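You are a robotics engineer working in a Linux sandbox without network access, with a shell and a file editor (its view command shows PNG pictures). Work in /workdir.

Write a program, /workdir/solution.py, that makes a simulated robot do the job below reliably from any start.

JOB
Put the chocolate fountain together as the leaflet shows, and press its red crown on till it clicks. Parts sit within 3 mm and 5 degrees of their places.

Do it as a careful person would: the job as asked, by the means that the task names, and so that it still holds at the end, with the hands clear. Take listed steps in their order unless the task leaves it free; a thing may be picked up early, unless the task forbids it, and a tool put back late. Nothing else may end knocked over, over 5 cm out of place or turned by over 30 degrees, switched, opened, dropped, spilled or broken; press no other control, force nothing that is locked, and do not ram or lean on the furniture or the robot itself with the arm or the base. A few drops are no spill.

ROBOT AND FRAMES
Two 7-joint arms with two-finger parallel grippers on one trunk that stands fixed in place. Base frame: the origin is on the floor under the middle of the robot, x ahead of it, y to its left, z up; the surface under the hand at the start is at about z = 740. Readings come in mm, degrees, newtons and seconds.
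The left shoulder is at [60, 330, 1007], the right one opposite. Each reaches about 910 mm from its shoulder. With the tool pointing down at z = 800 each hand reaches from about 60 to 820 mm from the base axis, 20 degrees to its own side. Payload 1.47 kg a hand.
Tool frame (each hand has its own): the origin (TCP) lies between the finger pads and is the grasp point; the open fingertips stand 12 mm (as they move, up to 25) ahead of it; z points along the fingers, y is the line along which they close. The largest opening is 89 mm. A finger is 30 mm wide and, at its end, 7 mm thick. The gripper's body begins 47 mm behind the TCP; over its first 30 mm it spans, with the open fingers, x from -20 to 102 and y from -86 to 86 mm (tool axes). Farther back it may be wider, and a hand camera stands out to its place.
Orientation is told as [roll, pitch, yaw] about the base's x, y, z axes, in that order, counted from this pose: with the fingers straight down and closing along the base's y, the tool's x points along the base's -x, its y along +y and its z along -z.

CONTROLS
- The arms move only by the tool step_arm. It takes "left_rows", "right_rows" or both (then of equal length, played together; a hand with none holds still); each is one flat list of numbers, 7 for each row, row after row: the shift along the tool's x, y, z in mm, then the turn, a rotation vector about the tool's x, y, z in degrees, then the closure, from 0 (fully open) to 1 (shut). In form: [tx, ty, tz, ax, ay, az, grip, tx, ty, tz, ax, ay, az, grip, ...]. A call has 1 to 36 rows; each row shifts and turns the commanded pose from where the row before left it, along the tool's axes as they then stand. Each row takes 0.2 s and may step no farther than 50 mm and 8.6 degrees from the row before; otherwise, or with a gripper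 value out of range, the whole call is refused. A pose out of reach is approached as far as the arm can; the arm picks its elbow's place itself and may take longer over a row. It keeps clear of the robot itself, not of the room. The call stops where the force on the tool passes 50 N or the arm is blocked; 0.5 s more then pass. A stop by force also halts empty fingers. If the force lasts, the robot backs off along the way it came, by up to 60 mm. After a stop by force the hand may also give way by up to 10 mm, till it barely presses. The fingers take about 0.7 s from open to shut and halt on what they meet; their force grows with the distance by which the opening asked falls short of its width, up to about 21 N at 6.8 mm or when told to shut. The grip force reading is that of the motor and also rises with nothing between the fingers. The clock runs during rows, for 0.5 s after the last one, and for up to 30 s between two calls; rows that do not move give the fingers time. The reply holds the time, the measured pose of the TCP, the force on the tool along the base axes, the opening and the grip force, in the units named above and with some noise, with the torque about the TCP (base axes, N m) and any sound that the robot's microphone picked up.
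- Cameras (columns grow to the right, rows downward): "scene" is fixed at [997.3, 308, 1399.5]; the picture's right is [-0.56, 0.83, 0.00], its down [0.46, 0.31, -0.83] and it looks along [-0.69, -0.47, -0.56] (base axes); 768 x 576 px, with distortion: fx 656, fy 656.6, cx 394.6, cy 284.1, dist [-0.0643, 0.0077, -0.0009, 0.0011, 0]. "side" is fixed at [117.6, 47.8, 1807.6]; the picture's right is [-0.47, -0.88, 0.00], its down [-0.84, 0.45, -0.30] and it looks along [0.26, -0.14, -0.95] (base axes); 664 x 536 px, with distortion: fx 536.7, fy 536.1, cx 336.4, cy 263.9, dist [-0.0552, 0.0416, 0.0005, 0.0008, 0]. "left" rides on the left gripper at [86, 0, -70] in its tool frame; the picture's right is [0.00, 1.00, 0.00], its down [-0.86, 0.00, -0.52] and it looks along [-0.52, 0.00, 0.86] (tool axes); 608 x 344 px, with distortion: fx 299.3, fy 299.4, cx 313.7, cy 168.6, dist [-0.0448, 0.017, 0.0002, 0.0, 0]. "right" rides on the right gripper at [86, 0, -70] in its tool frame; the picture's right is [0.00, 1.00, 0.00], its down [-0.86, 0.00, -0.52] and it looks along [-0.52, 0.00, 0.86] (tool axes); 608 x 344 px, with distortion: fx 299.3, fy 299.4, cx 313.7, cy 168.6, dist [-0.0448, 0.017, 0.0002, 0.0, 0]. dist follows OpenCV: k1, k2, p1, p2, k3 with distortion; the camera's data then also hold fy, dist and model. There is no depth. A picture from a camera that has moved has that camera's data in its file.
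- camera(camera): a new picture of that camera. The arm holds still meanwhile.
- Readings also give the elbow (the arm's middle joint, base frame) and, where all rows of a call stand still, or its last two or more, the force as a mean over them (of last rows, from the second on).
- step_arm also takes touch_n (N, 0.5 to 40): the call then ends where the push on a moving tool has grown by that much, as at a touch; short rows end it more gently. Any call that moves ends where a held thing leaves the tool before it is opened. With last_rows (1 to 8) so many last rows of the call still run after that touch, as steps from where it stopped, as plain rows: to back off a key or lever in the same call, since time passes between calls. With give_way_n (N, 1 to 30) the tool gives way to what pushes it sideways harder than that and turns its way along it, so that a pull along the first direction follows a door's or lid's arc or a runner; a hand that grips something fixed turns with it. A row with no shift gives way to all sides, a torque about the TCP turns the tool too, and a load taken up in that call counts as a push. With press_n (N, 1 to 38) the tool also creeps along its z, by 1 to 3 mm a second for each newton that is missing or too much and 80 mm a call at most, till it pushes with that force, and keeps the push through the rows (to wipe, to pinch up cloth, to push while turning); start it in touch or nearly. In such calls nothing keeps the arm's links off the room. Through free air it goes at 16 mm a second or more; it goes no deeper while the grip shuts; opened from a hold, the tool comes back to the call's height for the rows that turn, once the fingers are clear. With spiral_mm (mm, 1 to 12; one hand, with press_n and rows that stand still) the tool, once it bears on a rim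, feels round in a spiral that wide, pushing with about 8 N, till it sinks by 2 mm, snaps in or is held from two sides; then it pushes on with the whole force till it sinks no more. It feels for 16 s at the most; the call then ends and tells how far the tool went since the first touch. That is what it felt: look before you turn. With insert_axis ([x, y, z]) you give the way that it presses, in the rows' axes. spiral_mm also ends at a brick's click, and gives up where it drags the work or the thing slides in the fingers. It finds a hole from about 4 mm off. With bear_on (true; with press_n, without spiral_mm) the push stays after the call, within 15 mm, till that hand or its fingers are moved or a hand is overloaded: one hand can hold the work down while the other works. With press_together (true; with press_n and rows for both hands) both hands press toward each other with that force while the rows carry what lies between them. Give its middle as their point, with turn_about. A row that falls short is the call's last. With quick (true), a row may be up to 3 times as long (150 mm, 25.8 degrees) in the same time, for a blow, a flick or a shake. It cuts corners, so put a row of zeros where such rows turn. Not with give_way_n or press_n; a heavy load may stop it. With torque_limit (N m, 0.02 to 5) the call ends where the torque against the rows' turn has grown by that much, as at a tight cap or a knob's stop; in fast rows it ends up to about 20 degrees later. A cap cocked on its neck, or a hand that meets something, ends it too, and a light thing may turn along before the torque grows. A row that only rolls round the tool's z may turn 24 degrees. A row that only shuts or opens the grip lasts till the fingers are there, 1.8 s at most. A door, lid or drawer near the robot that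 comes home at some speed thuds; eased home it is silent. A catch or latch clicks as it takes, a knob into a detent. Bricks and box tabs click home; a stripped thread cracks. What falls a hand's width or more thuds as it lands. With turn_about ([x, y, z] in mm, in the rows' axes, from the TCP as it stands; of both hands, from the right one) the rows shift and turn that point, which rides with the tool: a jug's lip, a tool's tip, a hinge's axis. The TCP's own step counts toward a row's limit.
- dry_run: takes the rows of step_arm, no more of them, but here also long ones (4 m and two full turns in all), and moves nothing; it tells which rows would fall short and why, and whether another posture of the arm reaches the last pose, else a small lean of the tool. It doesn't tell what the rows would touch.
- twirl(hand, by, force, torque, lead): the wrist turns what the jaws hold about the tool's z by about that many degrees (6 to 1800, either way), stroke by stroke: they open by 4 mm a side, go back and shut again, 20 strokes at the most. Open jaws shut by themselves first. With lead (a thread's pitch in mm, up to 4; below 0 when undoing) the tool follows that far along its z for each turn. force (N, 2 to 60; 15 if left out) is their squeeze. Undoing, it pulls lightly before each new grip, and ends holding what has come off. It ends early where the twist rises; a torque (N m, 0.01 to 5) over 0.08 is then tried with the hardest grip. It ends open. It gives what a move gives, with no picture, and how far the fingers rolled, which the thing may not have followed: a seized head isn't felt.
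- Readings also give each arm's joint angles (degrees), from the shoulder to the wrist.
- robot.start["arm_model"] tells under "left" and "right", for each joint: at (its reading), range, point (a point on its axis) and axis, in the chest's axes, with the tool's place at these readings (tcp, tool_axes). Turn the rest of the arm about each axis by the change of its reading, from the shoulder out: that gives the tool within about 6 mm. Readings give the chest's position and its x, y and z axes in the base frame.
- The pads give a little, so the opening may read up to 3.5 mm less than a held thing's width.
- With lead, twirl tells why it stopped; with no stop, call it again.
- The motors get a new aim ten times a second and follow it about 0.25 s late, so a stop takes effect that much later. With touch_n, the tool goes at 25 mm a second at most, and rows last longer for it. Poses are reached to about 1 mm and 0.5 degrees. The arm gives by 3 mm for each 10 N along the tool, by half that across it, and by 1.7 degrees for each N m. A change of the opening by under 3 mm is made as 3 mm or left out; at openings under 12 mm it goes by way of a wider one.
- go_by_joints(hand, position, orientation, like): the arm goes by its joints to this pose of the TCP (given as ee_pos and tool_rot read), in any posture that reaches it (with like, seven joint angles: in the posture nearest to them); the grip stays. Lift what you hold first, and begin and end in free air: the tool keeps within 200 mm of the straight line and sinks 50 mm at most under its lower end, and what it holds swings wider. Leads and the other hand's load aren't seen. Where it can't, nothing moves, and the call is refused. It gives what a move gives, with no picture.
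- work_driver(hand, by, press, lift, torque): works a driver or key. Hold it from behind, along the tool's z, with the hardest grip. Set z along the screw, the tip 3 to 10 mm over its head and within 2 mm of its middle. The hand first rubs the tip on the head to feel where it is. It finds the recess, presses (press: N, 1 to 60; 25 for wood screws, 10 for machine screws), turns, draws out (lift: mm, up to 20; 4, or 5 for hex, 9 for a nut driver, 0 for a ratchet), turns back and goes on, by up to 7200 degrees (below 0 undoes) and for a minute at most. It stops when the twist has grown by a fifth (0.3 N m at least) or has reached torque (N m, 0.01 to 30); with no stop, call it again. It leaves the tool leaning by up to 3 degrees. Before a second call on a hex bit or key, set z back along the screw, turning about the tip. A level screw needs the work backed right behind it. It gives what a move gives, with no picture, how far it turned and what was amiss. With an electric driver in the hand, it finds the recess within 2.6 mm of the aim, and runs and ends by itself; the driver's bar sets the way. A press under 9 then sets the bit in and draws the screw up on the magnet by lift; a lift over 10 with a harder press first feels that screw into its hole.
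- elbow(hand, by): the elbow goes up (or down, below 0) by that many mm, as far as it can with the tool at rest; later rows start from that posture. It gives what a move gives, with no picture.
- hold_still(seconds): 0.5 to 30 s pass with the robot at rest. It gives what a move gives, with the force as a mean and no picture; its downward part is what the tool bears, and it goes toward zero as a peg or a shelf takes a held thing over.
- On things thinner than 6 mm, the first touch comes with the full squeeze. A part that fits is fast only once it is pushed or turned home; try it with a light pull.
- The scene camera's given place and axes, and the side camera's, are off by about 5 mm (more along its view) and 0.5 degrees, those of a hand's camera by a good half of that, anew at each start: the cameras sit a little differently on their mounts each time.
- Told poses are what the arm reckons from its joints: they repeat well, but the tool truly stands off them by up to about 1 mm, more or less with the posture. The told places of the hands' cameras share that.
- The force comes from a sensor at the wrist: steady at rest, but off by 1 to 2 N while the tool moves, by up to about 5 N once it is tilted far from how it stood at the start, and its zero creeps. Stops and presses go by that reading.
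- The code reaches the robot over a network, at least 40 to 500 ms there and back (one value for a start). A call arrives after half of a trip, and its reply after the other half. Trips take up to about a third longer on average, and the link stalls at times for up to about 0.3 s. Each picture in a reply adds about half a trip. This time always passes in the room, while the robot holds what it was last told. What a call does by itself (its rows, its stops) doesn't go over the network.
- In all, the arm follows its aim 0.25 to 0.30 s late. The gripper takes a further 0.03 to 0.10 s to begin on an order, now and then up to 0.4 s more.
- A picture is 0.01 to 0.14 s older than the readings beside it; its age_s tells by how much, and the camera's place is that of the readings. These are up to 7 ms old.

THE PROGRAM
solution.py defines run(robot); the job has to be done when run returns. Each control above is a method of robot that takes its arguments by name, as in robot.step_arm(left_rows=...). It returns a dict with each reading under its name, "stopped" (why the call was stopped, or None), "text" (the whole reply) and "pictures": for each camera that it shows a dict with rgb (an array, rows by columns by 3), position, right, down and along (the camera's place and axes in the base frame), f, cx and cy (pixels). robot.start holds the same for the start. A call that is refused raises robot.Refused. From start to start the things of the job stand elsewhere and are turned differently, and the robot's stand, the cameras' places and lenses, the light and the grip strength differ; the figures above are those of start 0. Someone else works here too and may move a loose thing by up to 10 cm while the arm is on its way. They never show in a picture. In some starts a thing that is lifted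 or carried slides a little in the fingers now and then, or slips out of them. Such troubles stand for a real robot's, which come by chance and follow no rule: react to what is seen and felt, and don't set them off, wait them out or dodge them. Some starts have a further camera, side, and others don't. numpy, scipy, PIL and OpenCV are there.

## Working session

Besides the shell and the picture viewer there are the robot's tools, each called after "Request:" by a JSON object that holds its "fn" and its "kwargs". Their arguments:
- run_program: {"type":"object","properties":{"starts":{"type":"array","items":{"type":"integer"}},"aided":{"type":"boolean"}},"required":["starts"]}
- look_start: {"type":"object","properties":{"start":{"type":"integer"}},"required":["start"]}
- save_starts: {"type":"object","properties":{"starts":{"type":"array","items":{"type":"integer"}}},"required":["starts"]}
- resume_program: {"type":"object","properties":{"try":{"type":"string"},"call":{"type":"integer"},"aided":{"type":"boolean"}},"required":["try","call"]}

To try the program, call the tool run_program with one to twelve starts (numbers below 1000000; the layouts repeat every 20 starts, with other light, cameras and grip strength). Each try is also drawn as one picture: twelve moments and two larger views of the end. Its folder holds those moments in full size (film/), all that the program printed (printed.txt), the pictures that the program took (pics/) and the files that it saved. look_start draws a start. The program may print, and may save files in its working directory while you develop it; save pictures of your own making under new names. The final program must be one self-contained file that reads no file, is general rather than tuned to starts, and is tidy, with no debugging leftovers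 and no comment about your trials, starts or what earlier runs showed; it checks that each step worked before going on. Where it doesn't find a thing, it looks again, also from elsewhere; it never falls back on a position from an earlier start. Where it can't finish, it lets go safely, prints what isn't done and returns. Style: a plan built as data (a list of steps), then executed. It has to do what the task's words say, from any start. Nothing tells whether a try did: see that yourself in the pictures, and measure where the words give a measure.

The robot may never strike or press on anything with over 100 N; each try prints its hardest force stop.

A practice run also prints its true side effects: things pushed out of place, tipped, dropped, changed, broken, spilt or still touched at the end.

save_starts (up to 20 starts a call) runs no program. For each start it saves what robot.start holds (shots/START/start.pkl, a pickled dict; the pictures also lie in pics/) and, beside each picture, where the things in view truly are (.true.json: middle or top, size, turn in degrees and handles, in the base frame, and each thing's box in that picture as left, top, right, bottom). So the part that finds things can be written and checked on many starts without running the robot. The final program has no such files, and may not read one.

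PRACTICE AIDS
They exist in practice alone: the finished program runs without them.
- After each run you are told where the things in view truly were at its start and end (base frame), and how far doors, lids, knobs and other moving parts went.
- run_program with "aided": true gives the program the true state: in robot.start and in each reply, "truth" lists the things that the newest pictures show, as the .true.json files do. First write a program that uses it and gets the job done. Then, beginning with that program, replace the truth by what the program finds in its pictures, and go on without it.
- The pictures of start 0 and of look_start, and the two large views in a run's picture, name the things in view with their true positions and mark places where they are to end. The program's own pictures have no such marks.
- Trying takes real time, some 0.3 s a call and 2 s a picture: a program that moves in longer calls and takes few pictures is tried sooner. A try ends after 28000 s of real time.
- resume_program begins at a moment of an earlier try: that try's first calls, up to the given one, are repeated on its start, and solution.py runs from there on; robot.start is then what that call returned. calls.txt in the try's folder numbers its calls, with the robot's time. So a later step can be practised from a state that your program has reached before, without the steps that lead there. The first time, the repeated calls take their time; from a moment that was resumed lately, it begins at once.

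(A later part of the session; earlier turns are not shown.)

```bash
cd /workdir; cat src/e_vision.py src/f_arms.py
```

```text
# ------------------------------------------------------------------------------------------------------ vision

FULL_OPENING = 89.0
PAD_HALF_WIDTH = 15.0
CAMERA = Pose(np.array([86.2, 0.0, -69.2]),
              Rotation.from_matrix([[0, -0.8559, -0.5172], [1, 0, 0], [0, -0.5172, 0.8559]]).as_matrix())


def fingertip(opening):
    """How far the fingertips stand ahead of the TCP."""
    return np.sqrt(55.0 ** 2 - (opening / 2 - 9.0) ** 2) - 30.0


def finger_boxes(opening):
    return [np.array([[-17, side * (opening / 2 - 0.7), -45], [17, side * (opening / 2 + 15), fingertip(opening) + 1.5]])
            for side in (-1, 1)]


class View:
    """An undistorted picture with its camera, its edges and its colour classes.

    arms: the balls of the arms that may be in the way. mounts: the corrections of the cameras' told poses.
    """

    def __init__(self, name, picture, arms, mounts, tcp=None, opening=None):
        self.name, self.mounts, self.opening, self.offset = name, mounts, opening, np.zeros(3)
        axes = np.array([picture["right"], picture["down"], picture["along"]], float).T
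        self.told = Pose(np.array(picture["position"], float), Rotation.from_matrix(axes).as_matrix())
        if name in HANDS:
            self.tool = Pose(tcp, self.told.R @ CAMERA.R.T)
            self.told = self.tool @ CAMERA
        self.focal = np.array([picture["f"], picture.get("fy", picture["f"])], np.float32)
        self.centre = np.array([picture["cx"], picture["cy"]], np.float32)
        self.size = np.array(picture["rgb"].shape[1::-1], np.float32)
        lens = np.array([[self.focal[0], 0, self.centre[0]], [0, self.focal[1], self.centre[1]], [0, 0, 1]])
        maps = cv2.initUndistortRectifyMap(lens, np.array(picture.get("dist", np.zeros(5)), float), None, lens,
                                           picture["rgb"].shape[1::-1], cv2.CV_32FC1)
        rgb = cv2.remap(picture["rgb"].astype(np.float32), *maps, cv2.INTER_CUBIC, borderMode=cv2.BORDER_REPLICATE)
        self.rgb = cv2.GaussianBlur(np.maximum(rgb, 0), (0, 0), 0.6)
        log = np.log(cv2.GaussianBlur(self.rgb, (0, 0), 0.6) + 20)
        slope = cv2.Sobel(log, cv2.CV_32F, 1, 0, scale=1 / 8) + 1j * cv2.Sobel(log, cv2.CV_32F, 0, 1, scale=1 / 8)
        self.edge = (np.sum(slope ** 2, -1) / (np.sum(np.abs(slope) ** 2, -1) + 0.045 ** 2)).astype(np.complex64)
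        self.colour = self.colour_classes(log)
        self.covered = self.robot_depths(*map(np.concatenate, zip(*arms)))

    @staticmethod
    def colour_classes(log):
        redness, yellowness, light = log[..., 0] - log[..., 1], log[..., 1] - log[..., 2], log[..., 1]
        woody = (yellowness > 0.15) & (redness < 0.45) & (light > np.percentile(light, 95) - 0.7)
        tint, shine = (np.median(yellowness[woody]), np.median(light[woody])) if woody.mean() > 0.03 else (0.38, 5.0)
        yellow, red = ramp(yellowness, tint - 0.24, tint - 0.12), ramp(redness - yellowness, 0.15, 0.35)
        dark = ramp(light, shine - 0.3, shine - 0.8)
        return {"wood": yellow * (1 - red), "red": red, "grey": np.maximum(1 - yellow, dark) * (1 - red),
                "any": 1 - red}

    def robot_depths(self, centres, radii):
        """For each pixel, the depth beyond which the robot hides everything."""
        depths = np.full(self.edge.shape, 1e5, np.float32)
        local = self.camera.inward(centres)
        for k in np.argsort(-local[:, 2]):
            if local[k, 2] > radii[k] and length(local[k, :2]) < 3 * local[k, 2]:
                size = self.focal[0] * radii[k] / local[k, 2]
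                cv2.circle(depths, self.project(centres[k]).astype(int).tolist(), int(size), local[k, 2], -1)
        for box in finger_boxes(self.opening) if self.name in HANDS else []:
            corners = self.project(self.tool.outward(grid(*box.T))).astype(np.int32)
            cv2.fillConvexPoly(depths, cv2.convexHull(corners), 135)
        return depths

    @property
    def camera(self):
        """The told pose, corrected by what is known of the camera's mount."""
        return (self.told @ self.mounts[self.name]).shifted(self.offset)

    def project(self, points):
        return self.pixels(self.camera.inward(points))

    def pixels(self, local):
        return local[..., :2] / np.maximum(local[..., 2:], 1.0) * self.focal + self.centre

    def inside(self, pixels, border=3):
        return np.all((pixels > border) & (pixels < self.size - 1 - border), -1)

    def sample(self, layer, points, shifts=np.zeros((1, 3))):
        """A layer's values at the shifted points, and which of these are in sight."""
        camera = self.camera
        local = camera.inward(points).astype(np.float32) + (shifts @ camera.R).astype(np.float32)[:, None]
        pixels = self.pixels(local)
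        spots = np.clip(pixels + 0.5, 0, self.size - 1).astype(np.int32)
        index = spots[..., 1] * layer.shape[1] + spots[..., 0]
        return layer.take(index), self.inside(pixels) & (local[..., 2] < self.covered.take(index))

    def unhidden(self, points, bodies):
        """Which points lie neither behind the bodies nor, close up, behind the fingers."""
        eye, hidden = self.camera.p, np.zeros(len(points), bool)
        sight = unit(points - eye)
        for body in bodies:
            near = length(np.cross(sight, body.middle - eye)) < body.shape.reach
            if near.any():
                hidden[near] |= body.shape.hides(body.pose.inward(points[near]), body.pose.inward(eye))
        near = self.camera.inward(points)[:, 2] < 140
        for box in finger_boxes(self.opening) if self.name in HANDS and near.any() else []:
            start = self.tool.inward(points[near])
            ends = (box[:, None] - start) / (self.tool.inward(eye) - start + 1e-9)
            hidden[near] |= np.maximum(ends.min(0).max(1), 0) < np.minimum(ends.max(0).min(1), 1)
        return ~hidden

    def edges(self, body, others, pixels_apart):
        """The body's unhidden edge points, their unit normals in the picture, and how many it shows when clear."""
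        eye = body.pose.inward(self.camera.p)
        spacing = pixels_apart * length(self.camera.p - body.middle) / self.focal[0]
        points, tangents, probes = body.shape.edges(eye, spacing)
        seen = ~body.shape.hides(probes, eye)
        count = seen.sum()
        seen &= self.unhidden(body.pose.outward(probes), [other for other in others if other is not body])
        points, tangents = body.pose.outward(points[seen]), tangents[seen] @ body.pose.R.T
        along = unit(self.project(points + 0.1 * tangents) - self.project(points))
        return points, along[:, ::-1] * [1, -1], count

    def match(self, bodies, others=(), shifts=np.zeros((1, 3)), pixels_apart=6):
        """For each shift of the bodies: how well they match the picture, and which share of them it shows."""
        tally, others = np.zeros((5, len(shifts))), {*bodies, *others}
        for body in bodies:
            points, normals, count = self.edges(body, others, pixels_apart)
            edge, seen = self.sample(self.edge, points, shifts)
            support = (edge * ((normals[:, 0] - 1j * normals[:, 1]) ** 2).astype(np.complex64)).real
            skin = body.pose.outward(body.shape.skin(body.pose.inward(self.camera.p)))
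            colour, painted = self.sample(self.colour[body.shape.colour], skin[self.unhidden(skin, others)], shifts)
            tally[:4] += [np.sum(support * seen, 1), seen.sum(1), np.sum(colour * painted, 1), painted.sum(1)]
            tally[4] += count
        support, seen, colour, painted, count = tally
        return support / (seen + 10) * (0.3 + 0.7 * np.minimum(1.4 * colour / (painted + 1), 1)), seen / (count + 1)

    def misses(self, pixels, normals, reach):
        """How far along its normal the best edge near each pixel lies, and how much that is to be trusted."""
        steps = np.arange(-reach - 1, reach + 1.01, 0.5)
        line = pixels[:, None] + steps[:, None] * normals[:, None]
        along = (normals[:, ::-1] * [1, -1])[:, None]
        profile = sum(cv2.remap(self.rgb, (line + side * along).astype(np.float32), None, cv2.INTER_CUBIC)
                      for side in (-1.2, 0, 1.2)) / 3
        slope = length(profile[:, 2:] - profile[:, :-2])
        contrast = slope / (profile[:, 1:-1].mean(-1) + 30)
        peak = (slope[:, 1:-1] >= slope[:, :-2]) & (slope[:, 1:-1] > slope[:, 2:])
        trust = peak * contrast[:, 1:-1] ** 2 / (contrast[:, 1:-1] ** 2 + 0.06 ** 2)
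        best = np.argmax(trust * np.exp(-(steps[2:-2] / reach) ** 2), 1)
        rows = np.arange(len(pixels))
        low, mid, high = (slope[rows, best + k] for k in range(3))
        between = np.clip(0.25 * (high - low) / np.maximum(2 * mid - low - high, 1e-6), -0.25, 0.25)
        return steps[2:-2][best] + between, trust[rows, best]


def seek(views, bodies, others, reach, step, slack=0.0):
    """The best level shift of the bodies within reach (x, y), and its score; the views may disagree by slack."""
    xs, ys = span(reach[0], step), span(reach[1], step)
    shifts, tile = grid(xs, ys, [0]).reshape(len(xs), len(ys), 3), 28
    total, weight = np.zeros((2, len(xs), len(ys)))
    for view in views:
        score, share = np.zeros((2, len(xs), len(ys)))
        for i, j in grid(range(0, len(xs), tile), range(0, len(ys), tile)).astype(int):
            part = np.s_[i:i + tile, j:j + tile]
            centre, flat = shifts[part].mean((0, 1)), shifts[part].reshape(-1, 3)
            if view.inside(view.project(bodies[0].middle + flat[::7]), -60).any():
                moved = [Body(body.name, body.pose.shifted(centre)) for body in bodies]
                matches = view.match(moved, others, flat - centre)
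                score[part], share[part] = (layer.reshape(shifts[part].shape[:2]) for layer in matches)
        total += ndimage.maximum_filter(score, 1 + 2 * int(slack / step)) * share
        weight += share
    score = total / (weight + 0.25)
    for other in others:
        if isinstance(other.shape, Shape) and max(other.pose.p[2], bodies[0].pose.p[2]) < TABLE_Z + 30:
            apart = length((bodies[0].middle + shifts - other.middle)[..., :2])
            score[apart < 0.8 * max(other.shape.radius, bodies[0].shape.radius)] = 0
    score = 0.9 * score + 0.1 * ndimage.uniform_filter(score, 1 + 2 * int(slack / step))
    return shifts.reshape(-1, 3)[score.argmax()], score.max()


def fit(sightings, freedoms, others=(), views=(), cameras=(), reaches=(4, 3, 2, 2, 1.5, 1.5)):
    """Moves bodies so that their edges lie on those in the pictures.

    sightings: pairs (view, body). freedoms: triples (bodies that move as one, frame, spreads), the spreads being
    the expected shifts and turns along the frame's axes, about its origin. The small errors of place of the given
    views, and the mounts of the given cameras, are fitted as well.
    """
    for view in views:
        view.offset = np.zeros(3)
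    others = {*others, *(body for bodies, _, _ in freedoms for body in bodies)}
    spreads = np.concatenate([spread for _, _, spread in freedoms]
                             + [np.repeat([3, 0.4] if name in HANDS else [8, 0.7], 3) for name in cameras]
                             + [[0.4 if cameras else 1.2] * 3] * len(views))
    first_camera, first_view = 6 * len(freedoms), 6 * (len(freedoms) + len(cameras))
    stiffness, total = 1 / np.maximum(spreads, 1e-4) ** 2, np.zeros(len(spreads))

    def leverage(points, pull, frame):
        return np.hstack([pull @ frame.R, np.radians(np.cross(points - frame.p, pull) @ frame.R)])

    for reach in reaches:
        normal, wanted = np.diag(stiffness), -stiffness * total
        for view, body in sightings:
            points, normals, _ = view.edges(body, others, 4)
            pixels = view.project(points)
            seen = view.inside(pixels, reach + 3) & view.sample(view.edge, points)[1][0]
            if seen.sum() < 8:
                continue
            points, normals, pixels = points[seen], normals[seen], pixels[seen]
            miss, trust = view.misses(pixels, normals, reach)
            weight = trust / (1 + (miss / (0.35 * reach)) ** 2)
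            weight *= min(1.0, 80 / (weight.sum() + 1e-9)) / 0.4 ** 2
            pull = np.stack([np.sum((view.project(points + 0.1 * axis) - pixels) * normals, 1) / 0.1
                             for axis in np.eye(3)], 1)
            rows = np.zeros((len(points), len(spreads)))
            for k, (bodies, frame, _) in enumerate(freedoms):
                if body in bodies:
                    rows[:, 6 * k:6 * k + 6] = leverage(points, pull, frame)
            if view.name in cameras:
                k = first_camera + 6 * cameras.index(view.name)
                rows[:, k:k + 6] = -leverage(points, pull, view.camera)
            if view in views:
                k = first_view + 3 * views.index(view)
                rows[:, k:k + 3] = -pull
            normal += rows.T @ (rows * weight[:, None])
            wanted += rows.T @ (miss * weight)
        change = np.linalg.solve(normal, wanted)
        total += change
        for k, (bodies, frame, _) in enumerate(freedoms):
            motion = frame @ Pose(change[6 * k:6 * k + 3], turn(change[6 * k + 3:6 * k + 6])) @ frame.inverse()
            for body in bodies:
                body.pose = motion @ body.pose
        for name, step in zip(cameras, change[first_camera:first_view].reshape(-1, 6)):
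            views[0].mounts[name] = views[0].mounts[name] @ Pose(step[:3], turn(step[3:]))
        for k, view in enumerate(views):
            view.offset = view.offset + change[first_view + 3 * k:first_view + 3 * k + 3]


# -------------------------------------------------------------------------------------------------------- arms

# For each link, balls (ahead, outward, up, radius) about the shoulder that enclose it when all joints read zero.
LINK_BALLS = [
    [(0, 0, 0, 52), (0, -35, 0, 50)],
    [(0, -95, 0, 50), (0, -92, 65, 50), (0, -88, 125, 48), (0, -10, 130, 50), (0, 0, 180, 47)],
    [(2, 0, 235, 48), (25, -5, 280, 48), (52, -5, 293, 48), (52, 35, 293, 48)],
    [(52, 95, 293, 46), (15, 88, 335, 46), (-25, 72, 378, 46), (-25, 5, 378, 46), (-25, 0, 430, 46), (-25, 0, 480, 46)],
    [(-25, 35, 525, 38), (-25, 72, 580, 34), (-25, 68, 635, 42)],
    [(-25, 15, 635, 44), (-25, -25, 635, 44), (-65, 0, 630, 44), (-101, 0, 622, 44), (-101, 0, 680, 40)],
]
LINK_DOUBT = 10.0
PALM_BALLS = [(0, -30, -70, 23), (0, 0, -70, 23), (0, 30, -70, 23), (0, -25, -100, 30), (0, 25, -100, 30),
              (0, -18, -130, 36), (0, 18, -130, 36), (0, 0, -168, 42), (-40, -12, -92, 19), (-40, 12, -92, 19),
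              (-40, 0, -108, 21), (92, 0, -80, 19), (68, 0, -103, 13), (48, 0, -117, 14)]


def hand_balls(opening):
    """Balls (x, y, z, radius) in the tool's frame that enclose the hand."""
    inner, tip = opening / 2, fingertip(opening)
    finger = ([(x, inner + 4, tip - 4, 4) for x in (-11, 0, 11)]
              + [(x, inner + 7, tip - back, 7) for x in (-8, 8) for back in (15, 28)]
              + [(0, inner + 13, tip - 42, 14), (0, inner / 2 + 36, -40, 17), (0, inner / 2 + 44, -60, 20)])
    return np.vstack([PALM_BALLS, finger, np.multiply(finger, [1, -1, 1, 1])])


class Arm:
    """One arm's kinematics; joint angles come as arrays with seven of them in the last axis."""

    def __init__(self, start, hand):
        model = start["arm_model"][hand]
        chest = Pose(np.array(start["chest position"], float), np.array(start["chest axes"], float).T)
        self.rest, self.limits = np.array(model["at"]), np.array(model["range"]).T
        self.points, self.axes = chest.outward(np.array(model["point"])), unit(np.array(model["axis"]) @ chest.R.T)
        self.crosses = np.cross(np.eye(3), self.axes[:, None])
        self.tool_at_rest = chest @ Pose(np.array(model["tcp"]), turn(turn_vector(np.array(model["tool_axes"]).T)))
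        self.shoulder, self.side = self.points[0], np.sign(model["point"][0][1])
        self.centres = [link.inward(np.array(balls)[:, :3] * [1, self.side, 1] @ chest.R.T + self.shoulder)
                        for link, balls in zip(self.links(np.zeros(7)), LINK_BALLS)]
        self.radii = np.vstack(LINK_BALLS)[:, 3] + LINK_DOUBT

    def links(self, joints):
        """How each link has moved from where the model tells it."""
        angles, links = np.radians(joints - self.rest)[..., None, None], [ORIGIN]
        for k, (cross, point) in enumerate(zip(self.crosses, self.points)):
            R = np.eye(3) + np.sin(angles[..., k, :, :]) * cross + (1 - np.cos(angles[..., k, :, :])) * (cross @ cross)
            links.append(links[-1] @ Pose(point - R @ point, R))
        return links[1:]

    def tool(self, joints):
        return self.links(joints)[-1] @ self.tool_at_rest

    def balls(self, joints, tool_balls):
        """Centres and radii of the arm's balls, followed by those that ride on the tool."""
        links = self.links(joints)
        centres = [link.outward(points) for link, points in zip(links, self.centres)]
        centres.append((links[-1] @ self.tool_at_rest).outward(tool_balls[:, :3]))
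        return np.concatenate(centres, -2), np.concatenate([self.radii, tool_balls[:, 3]])

    def jacobian(self, joints):
        links = self.links(joints)
        tool = links[-1] @ self.tool_at_rest
        axes = np.stack([link.R @ axis for link, axis in zip(links, self.axes)], -2)
        levers = np.stack([tool.p - link.p - link.R @ point for link, point in zip(links, self.points)], -2)
        return tool, np.concatenate([np.cross(axes, levers) / 300, axes], -1)

    def solve(self, goal, joints, rounds):
        """Moves the joints by least steps, as step_arm does, to the goal; also tells which got there."""
        for _ in range(rounds):
            tool, slopes = self.jacobian(joints)
            twist = np.cross(tool.R, goal.R, axis=-2).sum(-1) / 2
            miss = np.concatenate([(goal.p - tool.p) / 300, twist], -1)
            normal = np.swapaxes(slopes, -1, -2) @ slopes + 3e-4 * np.eye(6)
            step = np.degrees(slopes @ np.linalg.solve(normal, miss[..., None]))[..., 0]
            joints = joints + step / np.maximum(length(step) / 30, 1)[..., None]
        tool = self.tool(joints)
        return joints, (length(goal.p - tool.p) < 1) & (np.abs(goal.R - tool.R).max((-1, -2)) < 0.01)

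    def strain(self, joints):
        """The cost of standing near the joints' limits or near a singular posture."""
        room = np.minimum(joints - self.limits[0], self.limits[1] - joints).min(-1)
        agility = np.linalg.svd(self.jacobian(joints)[1], compute_uv=False)[..., -1]
        cost = 30 * ramp(room, 25, 6) + 40 * ramp(agility, 0.3, 0.1)
        return np.where((room > 6) & (joints[..., 3] > 35) & (joints[..., 5] < 140) & (agility > 0.08), cost, np.inf)


# -------------------------------------------------------------------------------------------------------- room

TABLE_WIDTH = 880.0
WALL_GAP = 10.0
WAY_MARGIN = 22.0


class Room:
    """What the arms must keep clear of, and the planning of their postures and ways.

    The table stands against a wall on its right and has an armchair on its left.
    """

    def __init__(self, start):
        self.arms = {hand: Arm(start, hand) for hand in HANDS}
        self.joints = {hand: np.array(start[f"{hand}_joint angles"]) for hand in HANDS}
        self.pole = np.array(start["chest position"][:2]) + [-80, 0]
        self.bodies, self.floor = {}, TABLE_Z
        self.random = np.random.default_rng(0)
        centres, radii = self.arm_balls("right")
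        self.wall = np.min(centres[:, 1] - radii)

    @property
    def middle(self):
        """The y of the table's middle."""
        return self.wall + WALL_GAP + TABLE_WIDTH / 2

    @contextmanager
    def keeping_high(self):
        """While it isn't known where everything stands, the arms stay above all of it."""
        self.floor = TABLE_Z + 250
        try:
            yield
        finally:
            self.floor = TABLE_Z

    def arm_balls(self, hand, postures=None):
        postures = np.array([self.joints[hand]] if postures is None else postures)
        centres, radii = self.arms[hand].balls(postures, hand_balls(FULL_OPENING))
        return centres.reshape(-1, 3), np.tile(radii, len(postures))

    def distance(self, points, ignore=()):
        """How far the points are from the furniture and the things on the table."""
        chair = self.wall + WALL_GAP + TABLE_WIDTH
        distance = np.minimum.reduce([points[..., 2] - np.where(points[..., 0] > 200, self.floor, TABLE_Z),
                                      points[..., 1] - self.wall,
                                      box_distance(points, [430, chair, 0], [1500, chair + 900, 990]),
                                      length(points[..., :2] - self.pole) - 30])
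        for body in self.bodies.values():
            if body.name not in ignore:
                near = length(points - body.middle) < body.shape.reach + 140
                distance[near] = np.minimum(distance[near], body.shape.distance(body.pose.inward(points[near])))
        return distance

    def gaps(self, hand, joints, tool_balls, ignore=(), avoid=None):
        """The free space about each ball of the arm; what rides on the tool may touch the ignored bodies.

        avoid: postures of the other arm to keep clear of, in place of the one that it has.
        """
        arm = self.arms[hand]
        centres, radii = arm.balls(joints, tool_balls)
        count = len(arm.radii)
        distance = np.concatenate([self.distance(centres[..., :count, :]),
                                   self.distance(centres[..., count:, :], ignore)], -1)
        for other, stand in self.arms.items():
            first = count - 8 if other == hand else 0
            column = np.hypot(length(centres[..., first:, :2] - stand.shoulder[:2]),
                              np.maximum(centres[..., first:, 2] - stand.shoulder[2], 0)) - 70
            distance[..., first:] = np.minimum(distance[..., first:], column)
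            if other != hand and (avoid is None or len(avoid)):
                others, sizes = self.arm_balls(other, avoid)
                apart = cdist(centres.reshape(-1, 3), others) - sizes - 15
                distance = np.minimum(distance, apart.min(1).reshape(distance.shape))
        return distance - radii

    def postures(self, hand, track, tool_balls, ignore=(), costs=0.0, margin=0.0, avoid=None):
        """Ways to follow one of the tracks, the best first: (cost, which track, joints at each of its poses).

        track: the tool's successive poses, each an array with one entry for each alternative.
        """
        arm, count = self.arms[hand], len(track[0].p)
        spare = np.min([(self.distance(poses.outward(tool_balls[:, :3]), ignore) - tool_balls[:, 3]).min(1)
                        for poses in track], 0)
        costs = np.broadcast_to(costs, count)
        which = np.array([k for k in np.argsort(costs, kind="stable") if spare[k] > margin][:72], int)
        which = np.repeat(which, max(10, 500 // (len(which) + 1)))
        if len(which) == 0:
            return []
        bearing = np.degrees(np.arctan2(*(track[0].p[which] - arm.shoulder)[:, 1::-1].T))
        joints = [0, -10, 0, 110, 0, 70, 0] + self.random.normal(size=(len(which), 7)) * [10, 20, 10, 20, 50, 25, 120]
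        joints[:, :3] += np.outer(self.random.uniform(-100, 100, len(which)), [1, 0, -1])
        joints[:, 0] -= bearing
        joints[::8] = self.joints[hand]
        joints, reached = arm.solve(track[0][which], joints, 25)
        ways, which = (joints[reached, None] + 180) % 360 - 180, which[reached]
        burden = np.zeros(len(which))
        for poses in track:
            joints, reached = arm.solve(poses[which], ways[:, -1], 5)
            gaps = self.gaps(hand, joints, tool_balls, ignore, avoid)
            arm_gap, tool_gap = gaps[:, :len(arm.radii)].min(1), gaps[:, len(arm.radii):].min(1)
            cost = arm.strain(joints) + 60 * ramp(arm_gap, 50, 0) ** 2 + 40 * ramp(tool_gap, 20, 0) ** 2
            burden = np.maximum(burden, cost)
            good = (reached & (arm_gap > 0) & (tool_gap > margin) & np.isfinite(burden)
                    & (np.abs(joints - ways[:, -1]).max(1) < 45))
            ways, which, burden = np.hstack([ways, joints[:, None]])[good], which[good], burden[good]
        cost = burden + costs[which] + 0.12 * length(ways[:, 0] - self.joints[hand])
        return [(cost[k], which[k], ways[k, 1:]) for k in np.argsort(cost)]

    def is_open(self, hand, start, goal, tool_balls, axis):
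        """Whether the straight way between two postures is free, and keeps the held part's axis near upright."""
        joints = np.linspace(start, goal, int(np.abs(goal - start).max() / 2.5) + 3)
        gaps = self.gaps(hand, joints, tool_balls)
        if np.any(gaps < np.minimum(WAY_MARGIN, np.minimum(gaps[0], gaps[-1]) - 2)):
            return False
        if axis is None:
            return True
        rise = (self.arms[hand].tool(joints).R @ axis)[:, 2]
        return rise.min() > min(np.cos(np.radians(18)), rise[0] - 0.02, rise[-1] - 0.02)

    def route(self, hand, goal, tool_balls, axis=None):
        """Postures to pass through, on straight ways in joint space, to the goal; None if none are found."""
        arm, start = self.arms[hand], self.joints[hand]
        if self.is_open(hand, start, goal, tool_balls, axis):
            return [goal]
        share = np.clip(self.random.uniform(-0.2, 1.2, (300, 1)), 0, 1)
        joints = start + share * (goal - start) + self.random.normal(size=(300, 7)) * self.random.uniform(0, 30, (300, 1))
        tools = arm.tool(joints).shifted(np.outer(self.random.uniform(0, 220, 300), UP))
        if axis is not None:
            tools.R = aligning(tools.R @ axis, UP) @ tools.R
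        joints, reached = arm.solve(tools, joints, 12)
        good = reached & np.isfinite(arm.strain(joints)) & (self.gaps(hand, joints, tool_balls).min(1) > WAY_MARGIN)
        nodes = np.vstack([start, goal, joints[good]])
        apart = cdist(nodes, nodes)
        weights, checked = apart + apart ** 2 / 400 + 30, set()
        while len(checked) < 250:
            before = dijkstra(weights, indices=1, return_predecessors=True)[1]
            if before[0] < 0:
                break
            way = [0]
            while way[-1] != 1:
                way.append(before[way[-1]])
            for a, b in zip(way, way[1:]):
                if (a, b) not in checked and not self.is_open(hand, nodes[a], nodes[b], tool_balls, axis):
                    weights[a, b] = weights[b, a] = 0
                checked.add((a, b))
            if all(weights[a, b] for a, b in zip(way, way[1:])):
                return list(nodes[way[1:]])
        return None
```

```bash
cd /workdir; cat src/g_plan.py src/h_motion.py src/i_sight.py
```

```text
# -------------------------------------------------------------------------------------------------------- plan

@dataclass(frozen=True)
class Grasp:
    tilt: float
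    cost: float = 0.0
    short: float = 0.0


@dataclass(frozen=True)
class Step:
    part: str
    onto: str
    entry: float
    seat: float
    width: float
    floor: float
    grasps: tuple

    def held(self, grasp):
        """The part's pose in the tool's frame."""
        sine, cosine = np.sin(np.radians(grasp.tilt)), np.cos(np.radians(grasp.tilt))
        up, ahead = np.array([-sine, 0, -cosine]), np.array([-cosine, 0, sine])
        corner = np.array([PAD_HALF_WIDTH, 0, fingertip(self.width)])
        inset = PAD_HALF_WIDTH * (1 - grasp.tilt / 45) ** 2
        return Pose(corner + inset * ahead - self.floor * up, np.array([ahead, np.cross(up, ahead), up]).T)

    @property
    def opening(self):
        return min(self.width + 26, FULL_OPENING)


ANY_TILT = (Grasp(0), Grasp(15, 25), Grasp(30, 50), Grasp(45, 90))
PLAN = [
    Step("basin", "base", 99, 62, 25, 7, ANY_TILT[:3]),
    Step("auger", "base", 99, 84, 23.5, 114, ANY_TILT),
    Step("tower", "basin", 238, 66, 33.4, 130, ANY_TILT),
    Step("large tier", "tower", 238, 108, 53.6, 23, (Grasp(45), Grasp(0, 200, 42), Grasp(20, 220, 40))),
    Step("middle tier", "tower", 238, 143, 48, 20, (Grasp(0, 0, 8), Grasp(15, 25, 7), Grasp(30, 40), Grasp(45, 80))),
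    Step("small tier", "tower", 238, 178, 43.5, 17, ANY_TILT),
    Step("crown", "tower", 238, 214, 55.5, 14, ANY_TILT),
    Step("guide", "crown", 244, 230, 15.6, 18, ANY_TILT),
]


# ------------------------------------------------------------------------------------------------------ motion

BEARINGS = np.arange(0.0, 360.0, 15.0)


class Setback(Exception):
    """Something that didn't work, and can be tried afresh."""


class Motion:
    """The robot's readings, moves and pictures."""

    def __init__(self, robot):
        self.robot, self.state, self.room = robot, dict(robot.start), Room(robot.start)
        self.closure = {hand: float(np.clip(1 - self.opening(hand) / FULL_OPENING, 0, 1)) for hand in HANDS}
        self.mounts = dict.fromkeys([*HANDS, "scene", "side"], ORIGIN)
        self.load = dict.fromkeys(HANDS)
        self.clicks = 0

    def call(self, control, **arguments):
        """Runs a control; returns why it was stopped, if it was."""
        reply = getattr(self.robot, control)(**arguments)
        self.state.update(reply)
        self.room.joints = {hand: np.array(self.state[f"{hand}_joint angles"]) for hand in HANDS}
        self.clicks += bool(re.search(r"heard:.*(snap|click)", reply["text"]))
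        return reply["stopped"]

    def tool(self, hand):
        R = Rotation.from_euler("xyz", self.state[f"{hand}_tool_rot"], degrees=True).as_matrix()
        return Pose(np.array(self.state[f"{hand}_ee_pos"], float), R @ TOOL_DOWN)

    def opening(self, hand):
        return self.state[f"{hand}_gripper_width"]

    def force(self, hand):
        return np.array(self.state[f"{hand}_contact_force"], float)

    def view(self, camera):
        """The newest picture of a camera."""
        picture, arms = self.state["pictures"][camera], [self.room.arm_balls(hand) for hand in HANDS if hand != camera]
        if camera in HANDS:
            return View(camera, picture, arms, self.mounts, self.tool(camera).p, self.opening(camera))
        return View(camera, picture, arms, self.mounts)

    def look(self, camera):
        self.call("camera", camera=camera)
        return self.view(camera)

    def play(self, hand, rows, **options):
        flat = [float(number) for row in rows for number in (*row, self.closure[hand])]
        return self.call("step_arm", **{f"{hand}_rows": flat}, **options)

    def grip(self, hand, opening):
        self.closure[hand] = float(np.clip(1 - opening / FULL_OPENING, 0, 1))
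        self.play(hand, np.zeros((2, 6)))

    def move(self, hand, goal, stride=20.0, **options):
        """Moves the tool on a straight line."""
        way = self.tool(hand).inverse() @ goal
        twist = turn_vector(way.R)
        count = int(np.clip(max(length(way.p) / stride, length(twist) / 5) + 1, 1, 36))
        shifts = way.p @ turn(np.outer(np.arange(count), twist / count)) / count
        return self.play(hand, np.hstack([shifts, np.tile(twist / count, (count, 1))]), **options)

    def tool_balls(self, hand):
        balls, load = hand_balls(self.opening(hand)), self.load[hand]
        if load is None:
            return balls
        carried = load.shape.balls()
        return np.vstack([balls, np.column_stack([load.pose.outward(carried[:, :3]), carried[:, 3]])])

    def travel(self, hand, choices, goals):
        """Goes by the joints to one of the goals, in the best posture that can be reached; returns which goal."""
        arm, load = self.room.arms[hand], self.load[hand]
        for _, which, postures in choices[:3] + choices[3:60:8]:
            way = self.room.route(hand, postures[0], self.tool_balls(hand), load and load.pose.axis)
            if way is None:
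                continue
            stops = []
            for start, end in zip([self.room.joints[hand]] + way, way):
                stops += list(np.linspace(start, end, int(np.abs(end - start).max() / 60) + 2)[1:])
            try:
                for joints in stops:
                    pose = goals[which] if joints is stops[-1] else arm.tool(joints)
                    angles = Rotation.from_matrix(pose.R @ TOOL_DOWN).as_euler("xyz", degrees=True)
                    stopped = self.call("go_by_joints", hand=hand, position=pose.p.tolist(),
                                        orientation=angles.tolist(), like=joints.tolist())
                    if stopped:
                        raise Setback(f"the {hand} arm was {stopped}")
            except self.robot.Refused:
                continue
            return which
        raise Setback(f"the {hand} arm finds no free way")

    def look_at(self, hand, point, distance, bearing=None, tilt=0.0, avoid=None):
        """Takes a picture of a point from about that distance, bearing and tilt of the tool."""
        bearings, tilts, distances = grid(BEARINGS, [0, 15, 30, 45], [distance, 1.2 * distance]).T
        R = about_vertical(bearings) @ turn(np.outer(tilts, [0, -1, 0])) @ TOOL_DOWN
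        goals = Pose(point - R @ CAMERA.p - distances[:, None] * (R @ CAMERA.axis), R)
        costs = np.abs(tilts - tilt) + 100 * (distances / distance - 1)
        if bearing is not None:
            costs += np.abs((bearings - bearing + 180) % 360 - 180)
        self.travel(hand, self.room.postures(hand, [goals], self.tool_balls(hand), (), costs, 20, avoid), goals)
        return self.look(hand)


# ------------------------------------------------------------------------------------------------------ finding

FOUND = 0.3
GONE = 0.2
LEVEL = [20, 20, 0, 0, 0, 0]
SURVEY = [(480, 260, 90, 440), (480, 230, 0, 460), (500, 60, -90, 440)]
CLOSE_LOOKS = [(230, 20, 0), (250, -90, 30)]
LOOSE_PARTS = ["base", "basin", "large tier", "middle tier", "small tier", "crown", "guide", "tower", "auger"]


def find_wall(views):
    """The wall's y, from where the table's wood ends on the right; None if that isn't in sight."""
    ys, xs = np.arange(-900, -330, 2.0), np.arange(300, 900, 10.0)
    points, evidence = grid(ys, xs, [TABLE_Z])[:, [1, 0, 2]], np.zeros(len(ys))
    for view in views:
        wood, seen = (layer.reshape(len(ys), -1) for layer in view.sample(view.colour["wood"], points))
        step = ndimage.convolve1d(wood, np.repeat([1, -1], 15) / 15, axis=0)
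        evidence += np.sum(step * ndimage.minimum_filter1d(seen, 30, axis=0), 1)
    return ys[evidence.argmax()] - WALL_GAP if evidence.max() > 12 else None


def stances(name, spot):
    """The ways in which a thing may stand at a spot; each is a list of bodies."""
    standing = upright(*spot[:2])
    if name == "leaflet":
        return [[Body(name, Pose(standing.p, R))] for R in about_vertical(span(21, 3.0))]
    if name == "auger":
        return [[Body(name, Pose(standing.p + SHAPES["peg"].bulk[0, 2] * UP, R)), Body("peg", standing)]
                for R in about_vertical(np.arange(0.0, 360.0, 72.0))]
    return [[Body(name, standing)]]


def freedom(bodies, spreads):
    """Lets the bodies move as one; a screw may also turn about its axis."""
    spin = 30 if bodies[0].shape is SHAPES["auger"] else 3 if bodies[0].shape is SHAPES["leaflet"] else 0
    return bodies, Pose(bodies[0].pose.p, np.eye(3)), np.add(spreads, [0, 0, 0, 0, 0, spin])


class Sight(Motion):
    """Finds the things and keeps track of them.

    stack: the parts of the fountain that are in place. lost: the names of things that have to be looked for.
    """

    def __init__(self, robot):
        super().__init__(robot)
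        self.bodies, self.stack, self.lost = self.room.bodies, [], set()

    def others(self, bodies):
        names = self.lost | {body.name for body in bodies}
        held = [Body(load.name, self.tool(hand) @ load.pose) for hand, load in self.load.items() if load]
        return [body for body in [*self.bodies.values(), *held] if body.name not in names]

    def together(self, name):
        """The thing, and what it stands on or bears."""
        body, peg = self.bodies[name], self.bodies.get("peg")
        if body in self.stack:
            return self.stack
        return [body, peg] if peg and name == "auger" and length(body.pose.p - peg.pose.p) < 15 else [body]

    def search(self, views, choices, reach, slack=0.0):
        """The choice of bodies, shifted within reach, that best matches the views, and its score."""
        nearest = min(length(view.camera.p - choices[0][0].middle) / view.focal[0] for view in views)
        step = np.clip(2.7 * nearest, 1.0, 5.0) * (2 if choices[0][0].name == "leaflet" else 1)
        others = self.others(choices[0])
        results = [seek(views, bodies, others, reach, step, slack) for bodies in choices]
        best = max(range(len(choices)), key=lambda k: results[k][1])
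        return [Body(body.name, body.pose.shifted(results[best][0])) for body in choices[best]], results[best][1]

    def overview(self, hand):
        """Pictures of that hand's side of the table."""
        side, views = self.room.arms[hand].side, []
        for x, y, bearing, distance in SURVEY:
            with suppress(Setback):
                point = np.array([x, self.room.middle + side * y, TABLE_Z])
                views.append(self.look_at(hand, point, distance, side * bearing))
        return views

    def survey(self):
        """Finds the wall and all things on the table, and how each hand's camera sits on its mount."""
        room = self.room
        first = [self.view(camera) for camera in self.state["pictures"]]
        room.wall = find_wall(first) or room.wall
        with room.keeping_high():
            views = self.overview("left") + self.overview("right")
        room.wall = find_wall(views) or room.wall
        for name in ["leaflet"] + LOOSE_PARTS:
            x, reach = (800, (160, 260)) if name == "leaflet" else (560, (350, 450))
            bodies, score = self.search(views + first * (name == "leaflet"), stances(name, (x, room.middle)), reach, 8)
            self.note("survey", name, bodies[0].pose.p, score)
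            self.bodies.update({body.name: body for body in bodies})
            if score < FOUND - 0.07:
                self.lost.add(name)
        self.stack.append(self.bodies["base"])
        self.calibrate(views, (9, 7, 5, 4, 3, 2))
        for hand, arm in room.arms.items():
            for distance, bearing, tilt in CLOSE_LOOKS:
                self.find_lost(hand)
                with suppress(Setback):
                    views.append(self.look_at(hand, self.stack[0].middle, distance, arm.side * bearing, tilt))
                    self.check_table(views[-1])
            self.look_at(hand, self.stack[0].middle + 90 * UP, 380, -arm.side * 80, 30)
        scene = self.look("scene")
        shift = seek([scene], self.stack + self.others(self.stack), [], (30, 30), 2.5)[0]
        self.mounts["scene"] = Pose(-shift @ scene.told.R, np.eye(3))
        self.calibrate(views + [scene], (6, 5, 4, 3, 2, 2, 1.5, 1.5))

    def presence(self, view, bodies):
        """How well the view shows the bodies near their place; None if it doesn't show enough of that place."""
        if view.match(bodies, self.others(bodies))[1][0] < 0.35:
            return None
        return self.search([view], [bodies], (10, 10))[1]

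    def check_table(self, view):
        """Notes the things that the view should show and doesn't."""
        for name in set(LOOSE_PARTS) & set(self.bodies) - self.lost:
            bodies = self.together(name)
            if bodies[0].name == name and view.match(bodies, self.others(bodies))[1][0] > 0.7:
                self.note("check", name, self.bodies[name].pose.p, self.presence(view, bodies), length(view.camera.p - bodies[0].middle))
                if self.presence(view, bodies) < GONE:
                    self.lost.add(name)

    def calibrate(self, views, reaches):
        bodies = self.others([])
        sightings = [(view, body) for view in views for body in bodies if (self.presence(view, [body]) or 0) > GONE]
        leaflet = [body for body in bodies if body.name == "leaflet"]
        parts = [freedom([body], LEVEL) for body in bodies if body not in leaflet]
        fit([pair for pair in sightings if pair[1] not in leaflet], parts, leaflet, views, [*HANDS, "scene"], reaches)
        fit([(view, body) for view in views for body in leaflet], [freedom([body], LEVEL) for body in leaflet],
            bodies, reaches=(8, 6, 4, 3))

    def score(self, views, bodies, shifts=np.zeros((1, 3))):
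        scores, shares = np.swapaxes([view.match(bodies, self.others(bodies), shifts) for view in views], 0, 1)
        return np.sum(scores * shares, 0) / (shares.sum(0) + 0.1)

    def confirm(self, views, bodies, reach=10):
        """Corrects where the bodies stand, if the views show them within reach of there."""
        moved = self.search(views, [bodies], (reach, reach))[0]
        fit([(view, body) for view in views for body in moved], [freedom(moved, [4, 4, 0, 0, 0, 0])],
            self.others(bodies), views)
        self.note("confirm", bodies[0].name, moved[0].pose.p, self.score(views, moved)[0])
        if self.score(views, moved)[0] < FOUND:
            return False
        for body, found in zip(bodies, moved):
            body.pose = found.pose
        return True

    def find_lost(self, hand):
        """Looks for the things that aren't where they were, near there and then all over the table."""
        hands = [hand for hand in (hand, other_hand(hand)) if not self.load[hand]]
        for name in sorted(self.lost):
            views, spot = [], np.array([*self.bodies[name].pose.p[:2], TABLE_Z])
            with self.room.keeping_high():
                for hand, bearing in product(hands, (None, 0, 90, -90)):
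                    with suppress(Setback):
                        views.append(self.look_at(hand, spot, 400, bearing))
                        if self.recognise(views, name, spot, 160):
                            break
                else:
                    views += [view for hand in hands for view in self.overview(hand)]
                    if not (views and self.recognise(views, name, (560, self.room.middle), 450)):
                        raise Setback(f"the {name} can't be found")

    def recognise(self, views, name, spot, reach):
        choices = [self.stack] if name == "base" else stances(name, spot)
        bodies, score = self.search(views, choices, (reach, reach))
        self.note("again", name, bodies[0].pose.p, score)
        if score < FOUND or not self.confirm(views, bodies):
            return False
        for body in bodies:
            self.bodies.setdefault(body.name, body).pose = body.pose
        self.lost.remove(name)
        return True
```

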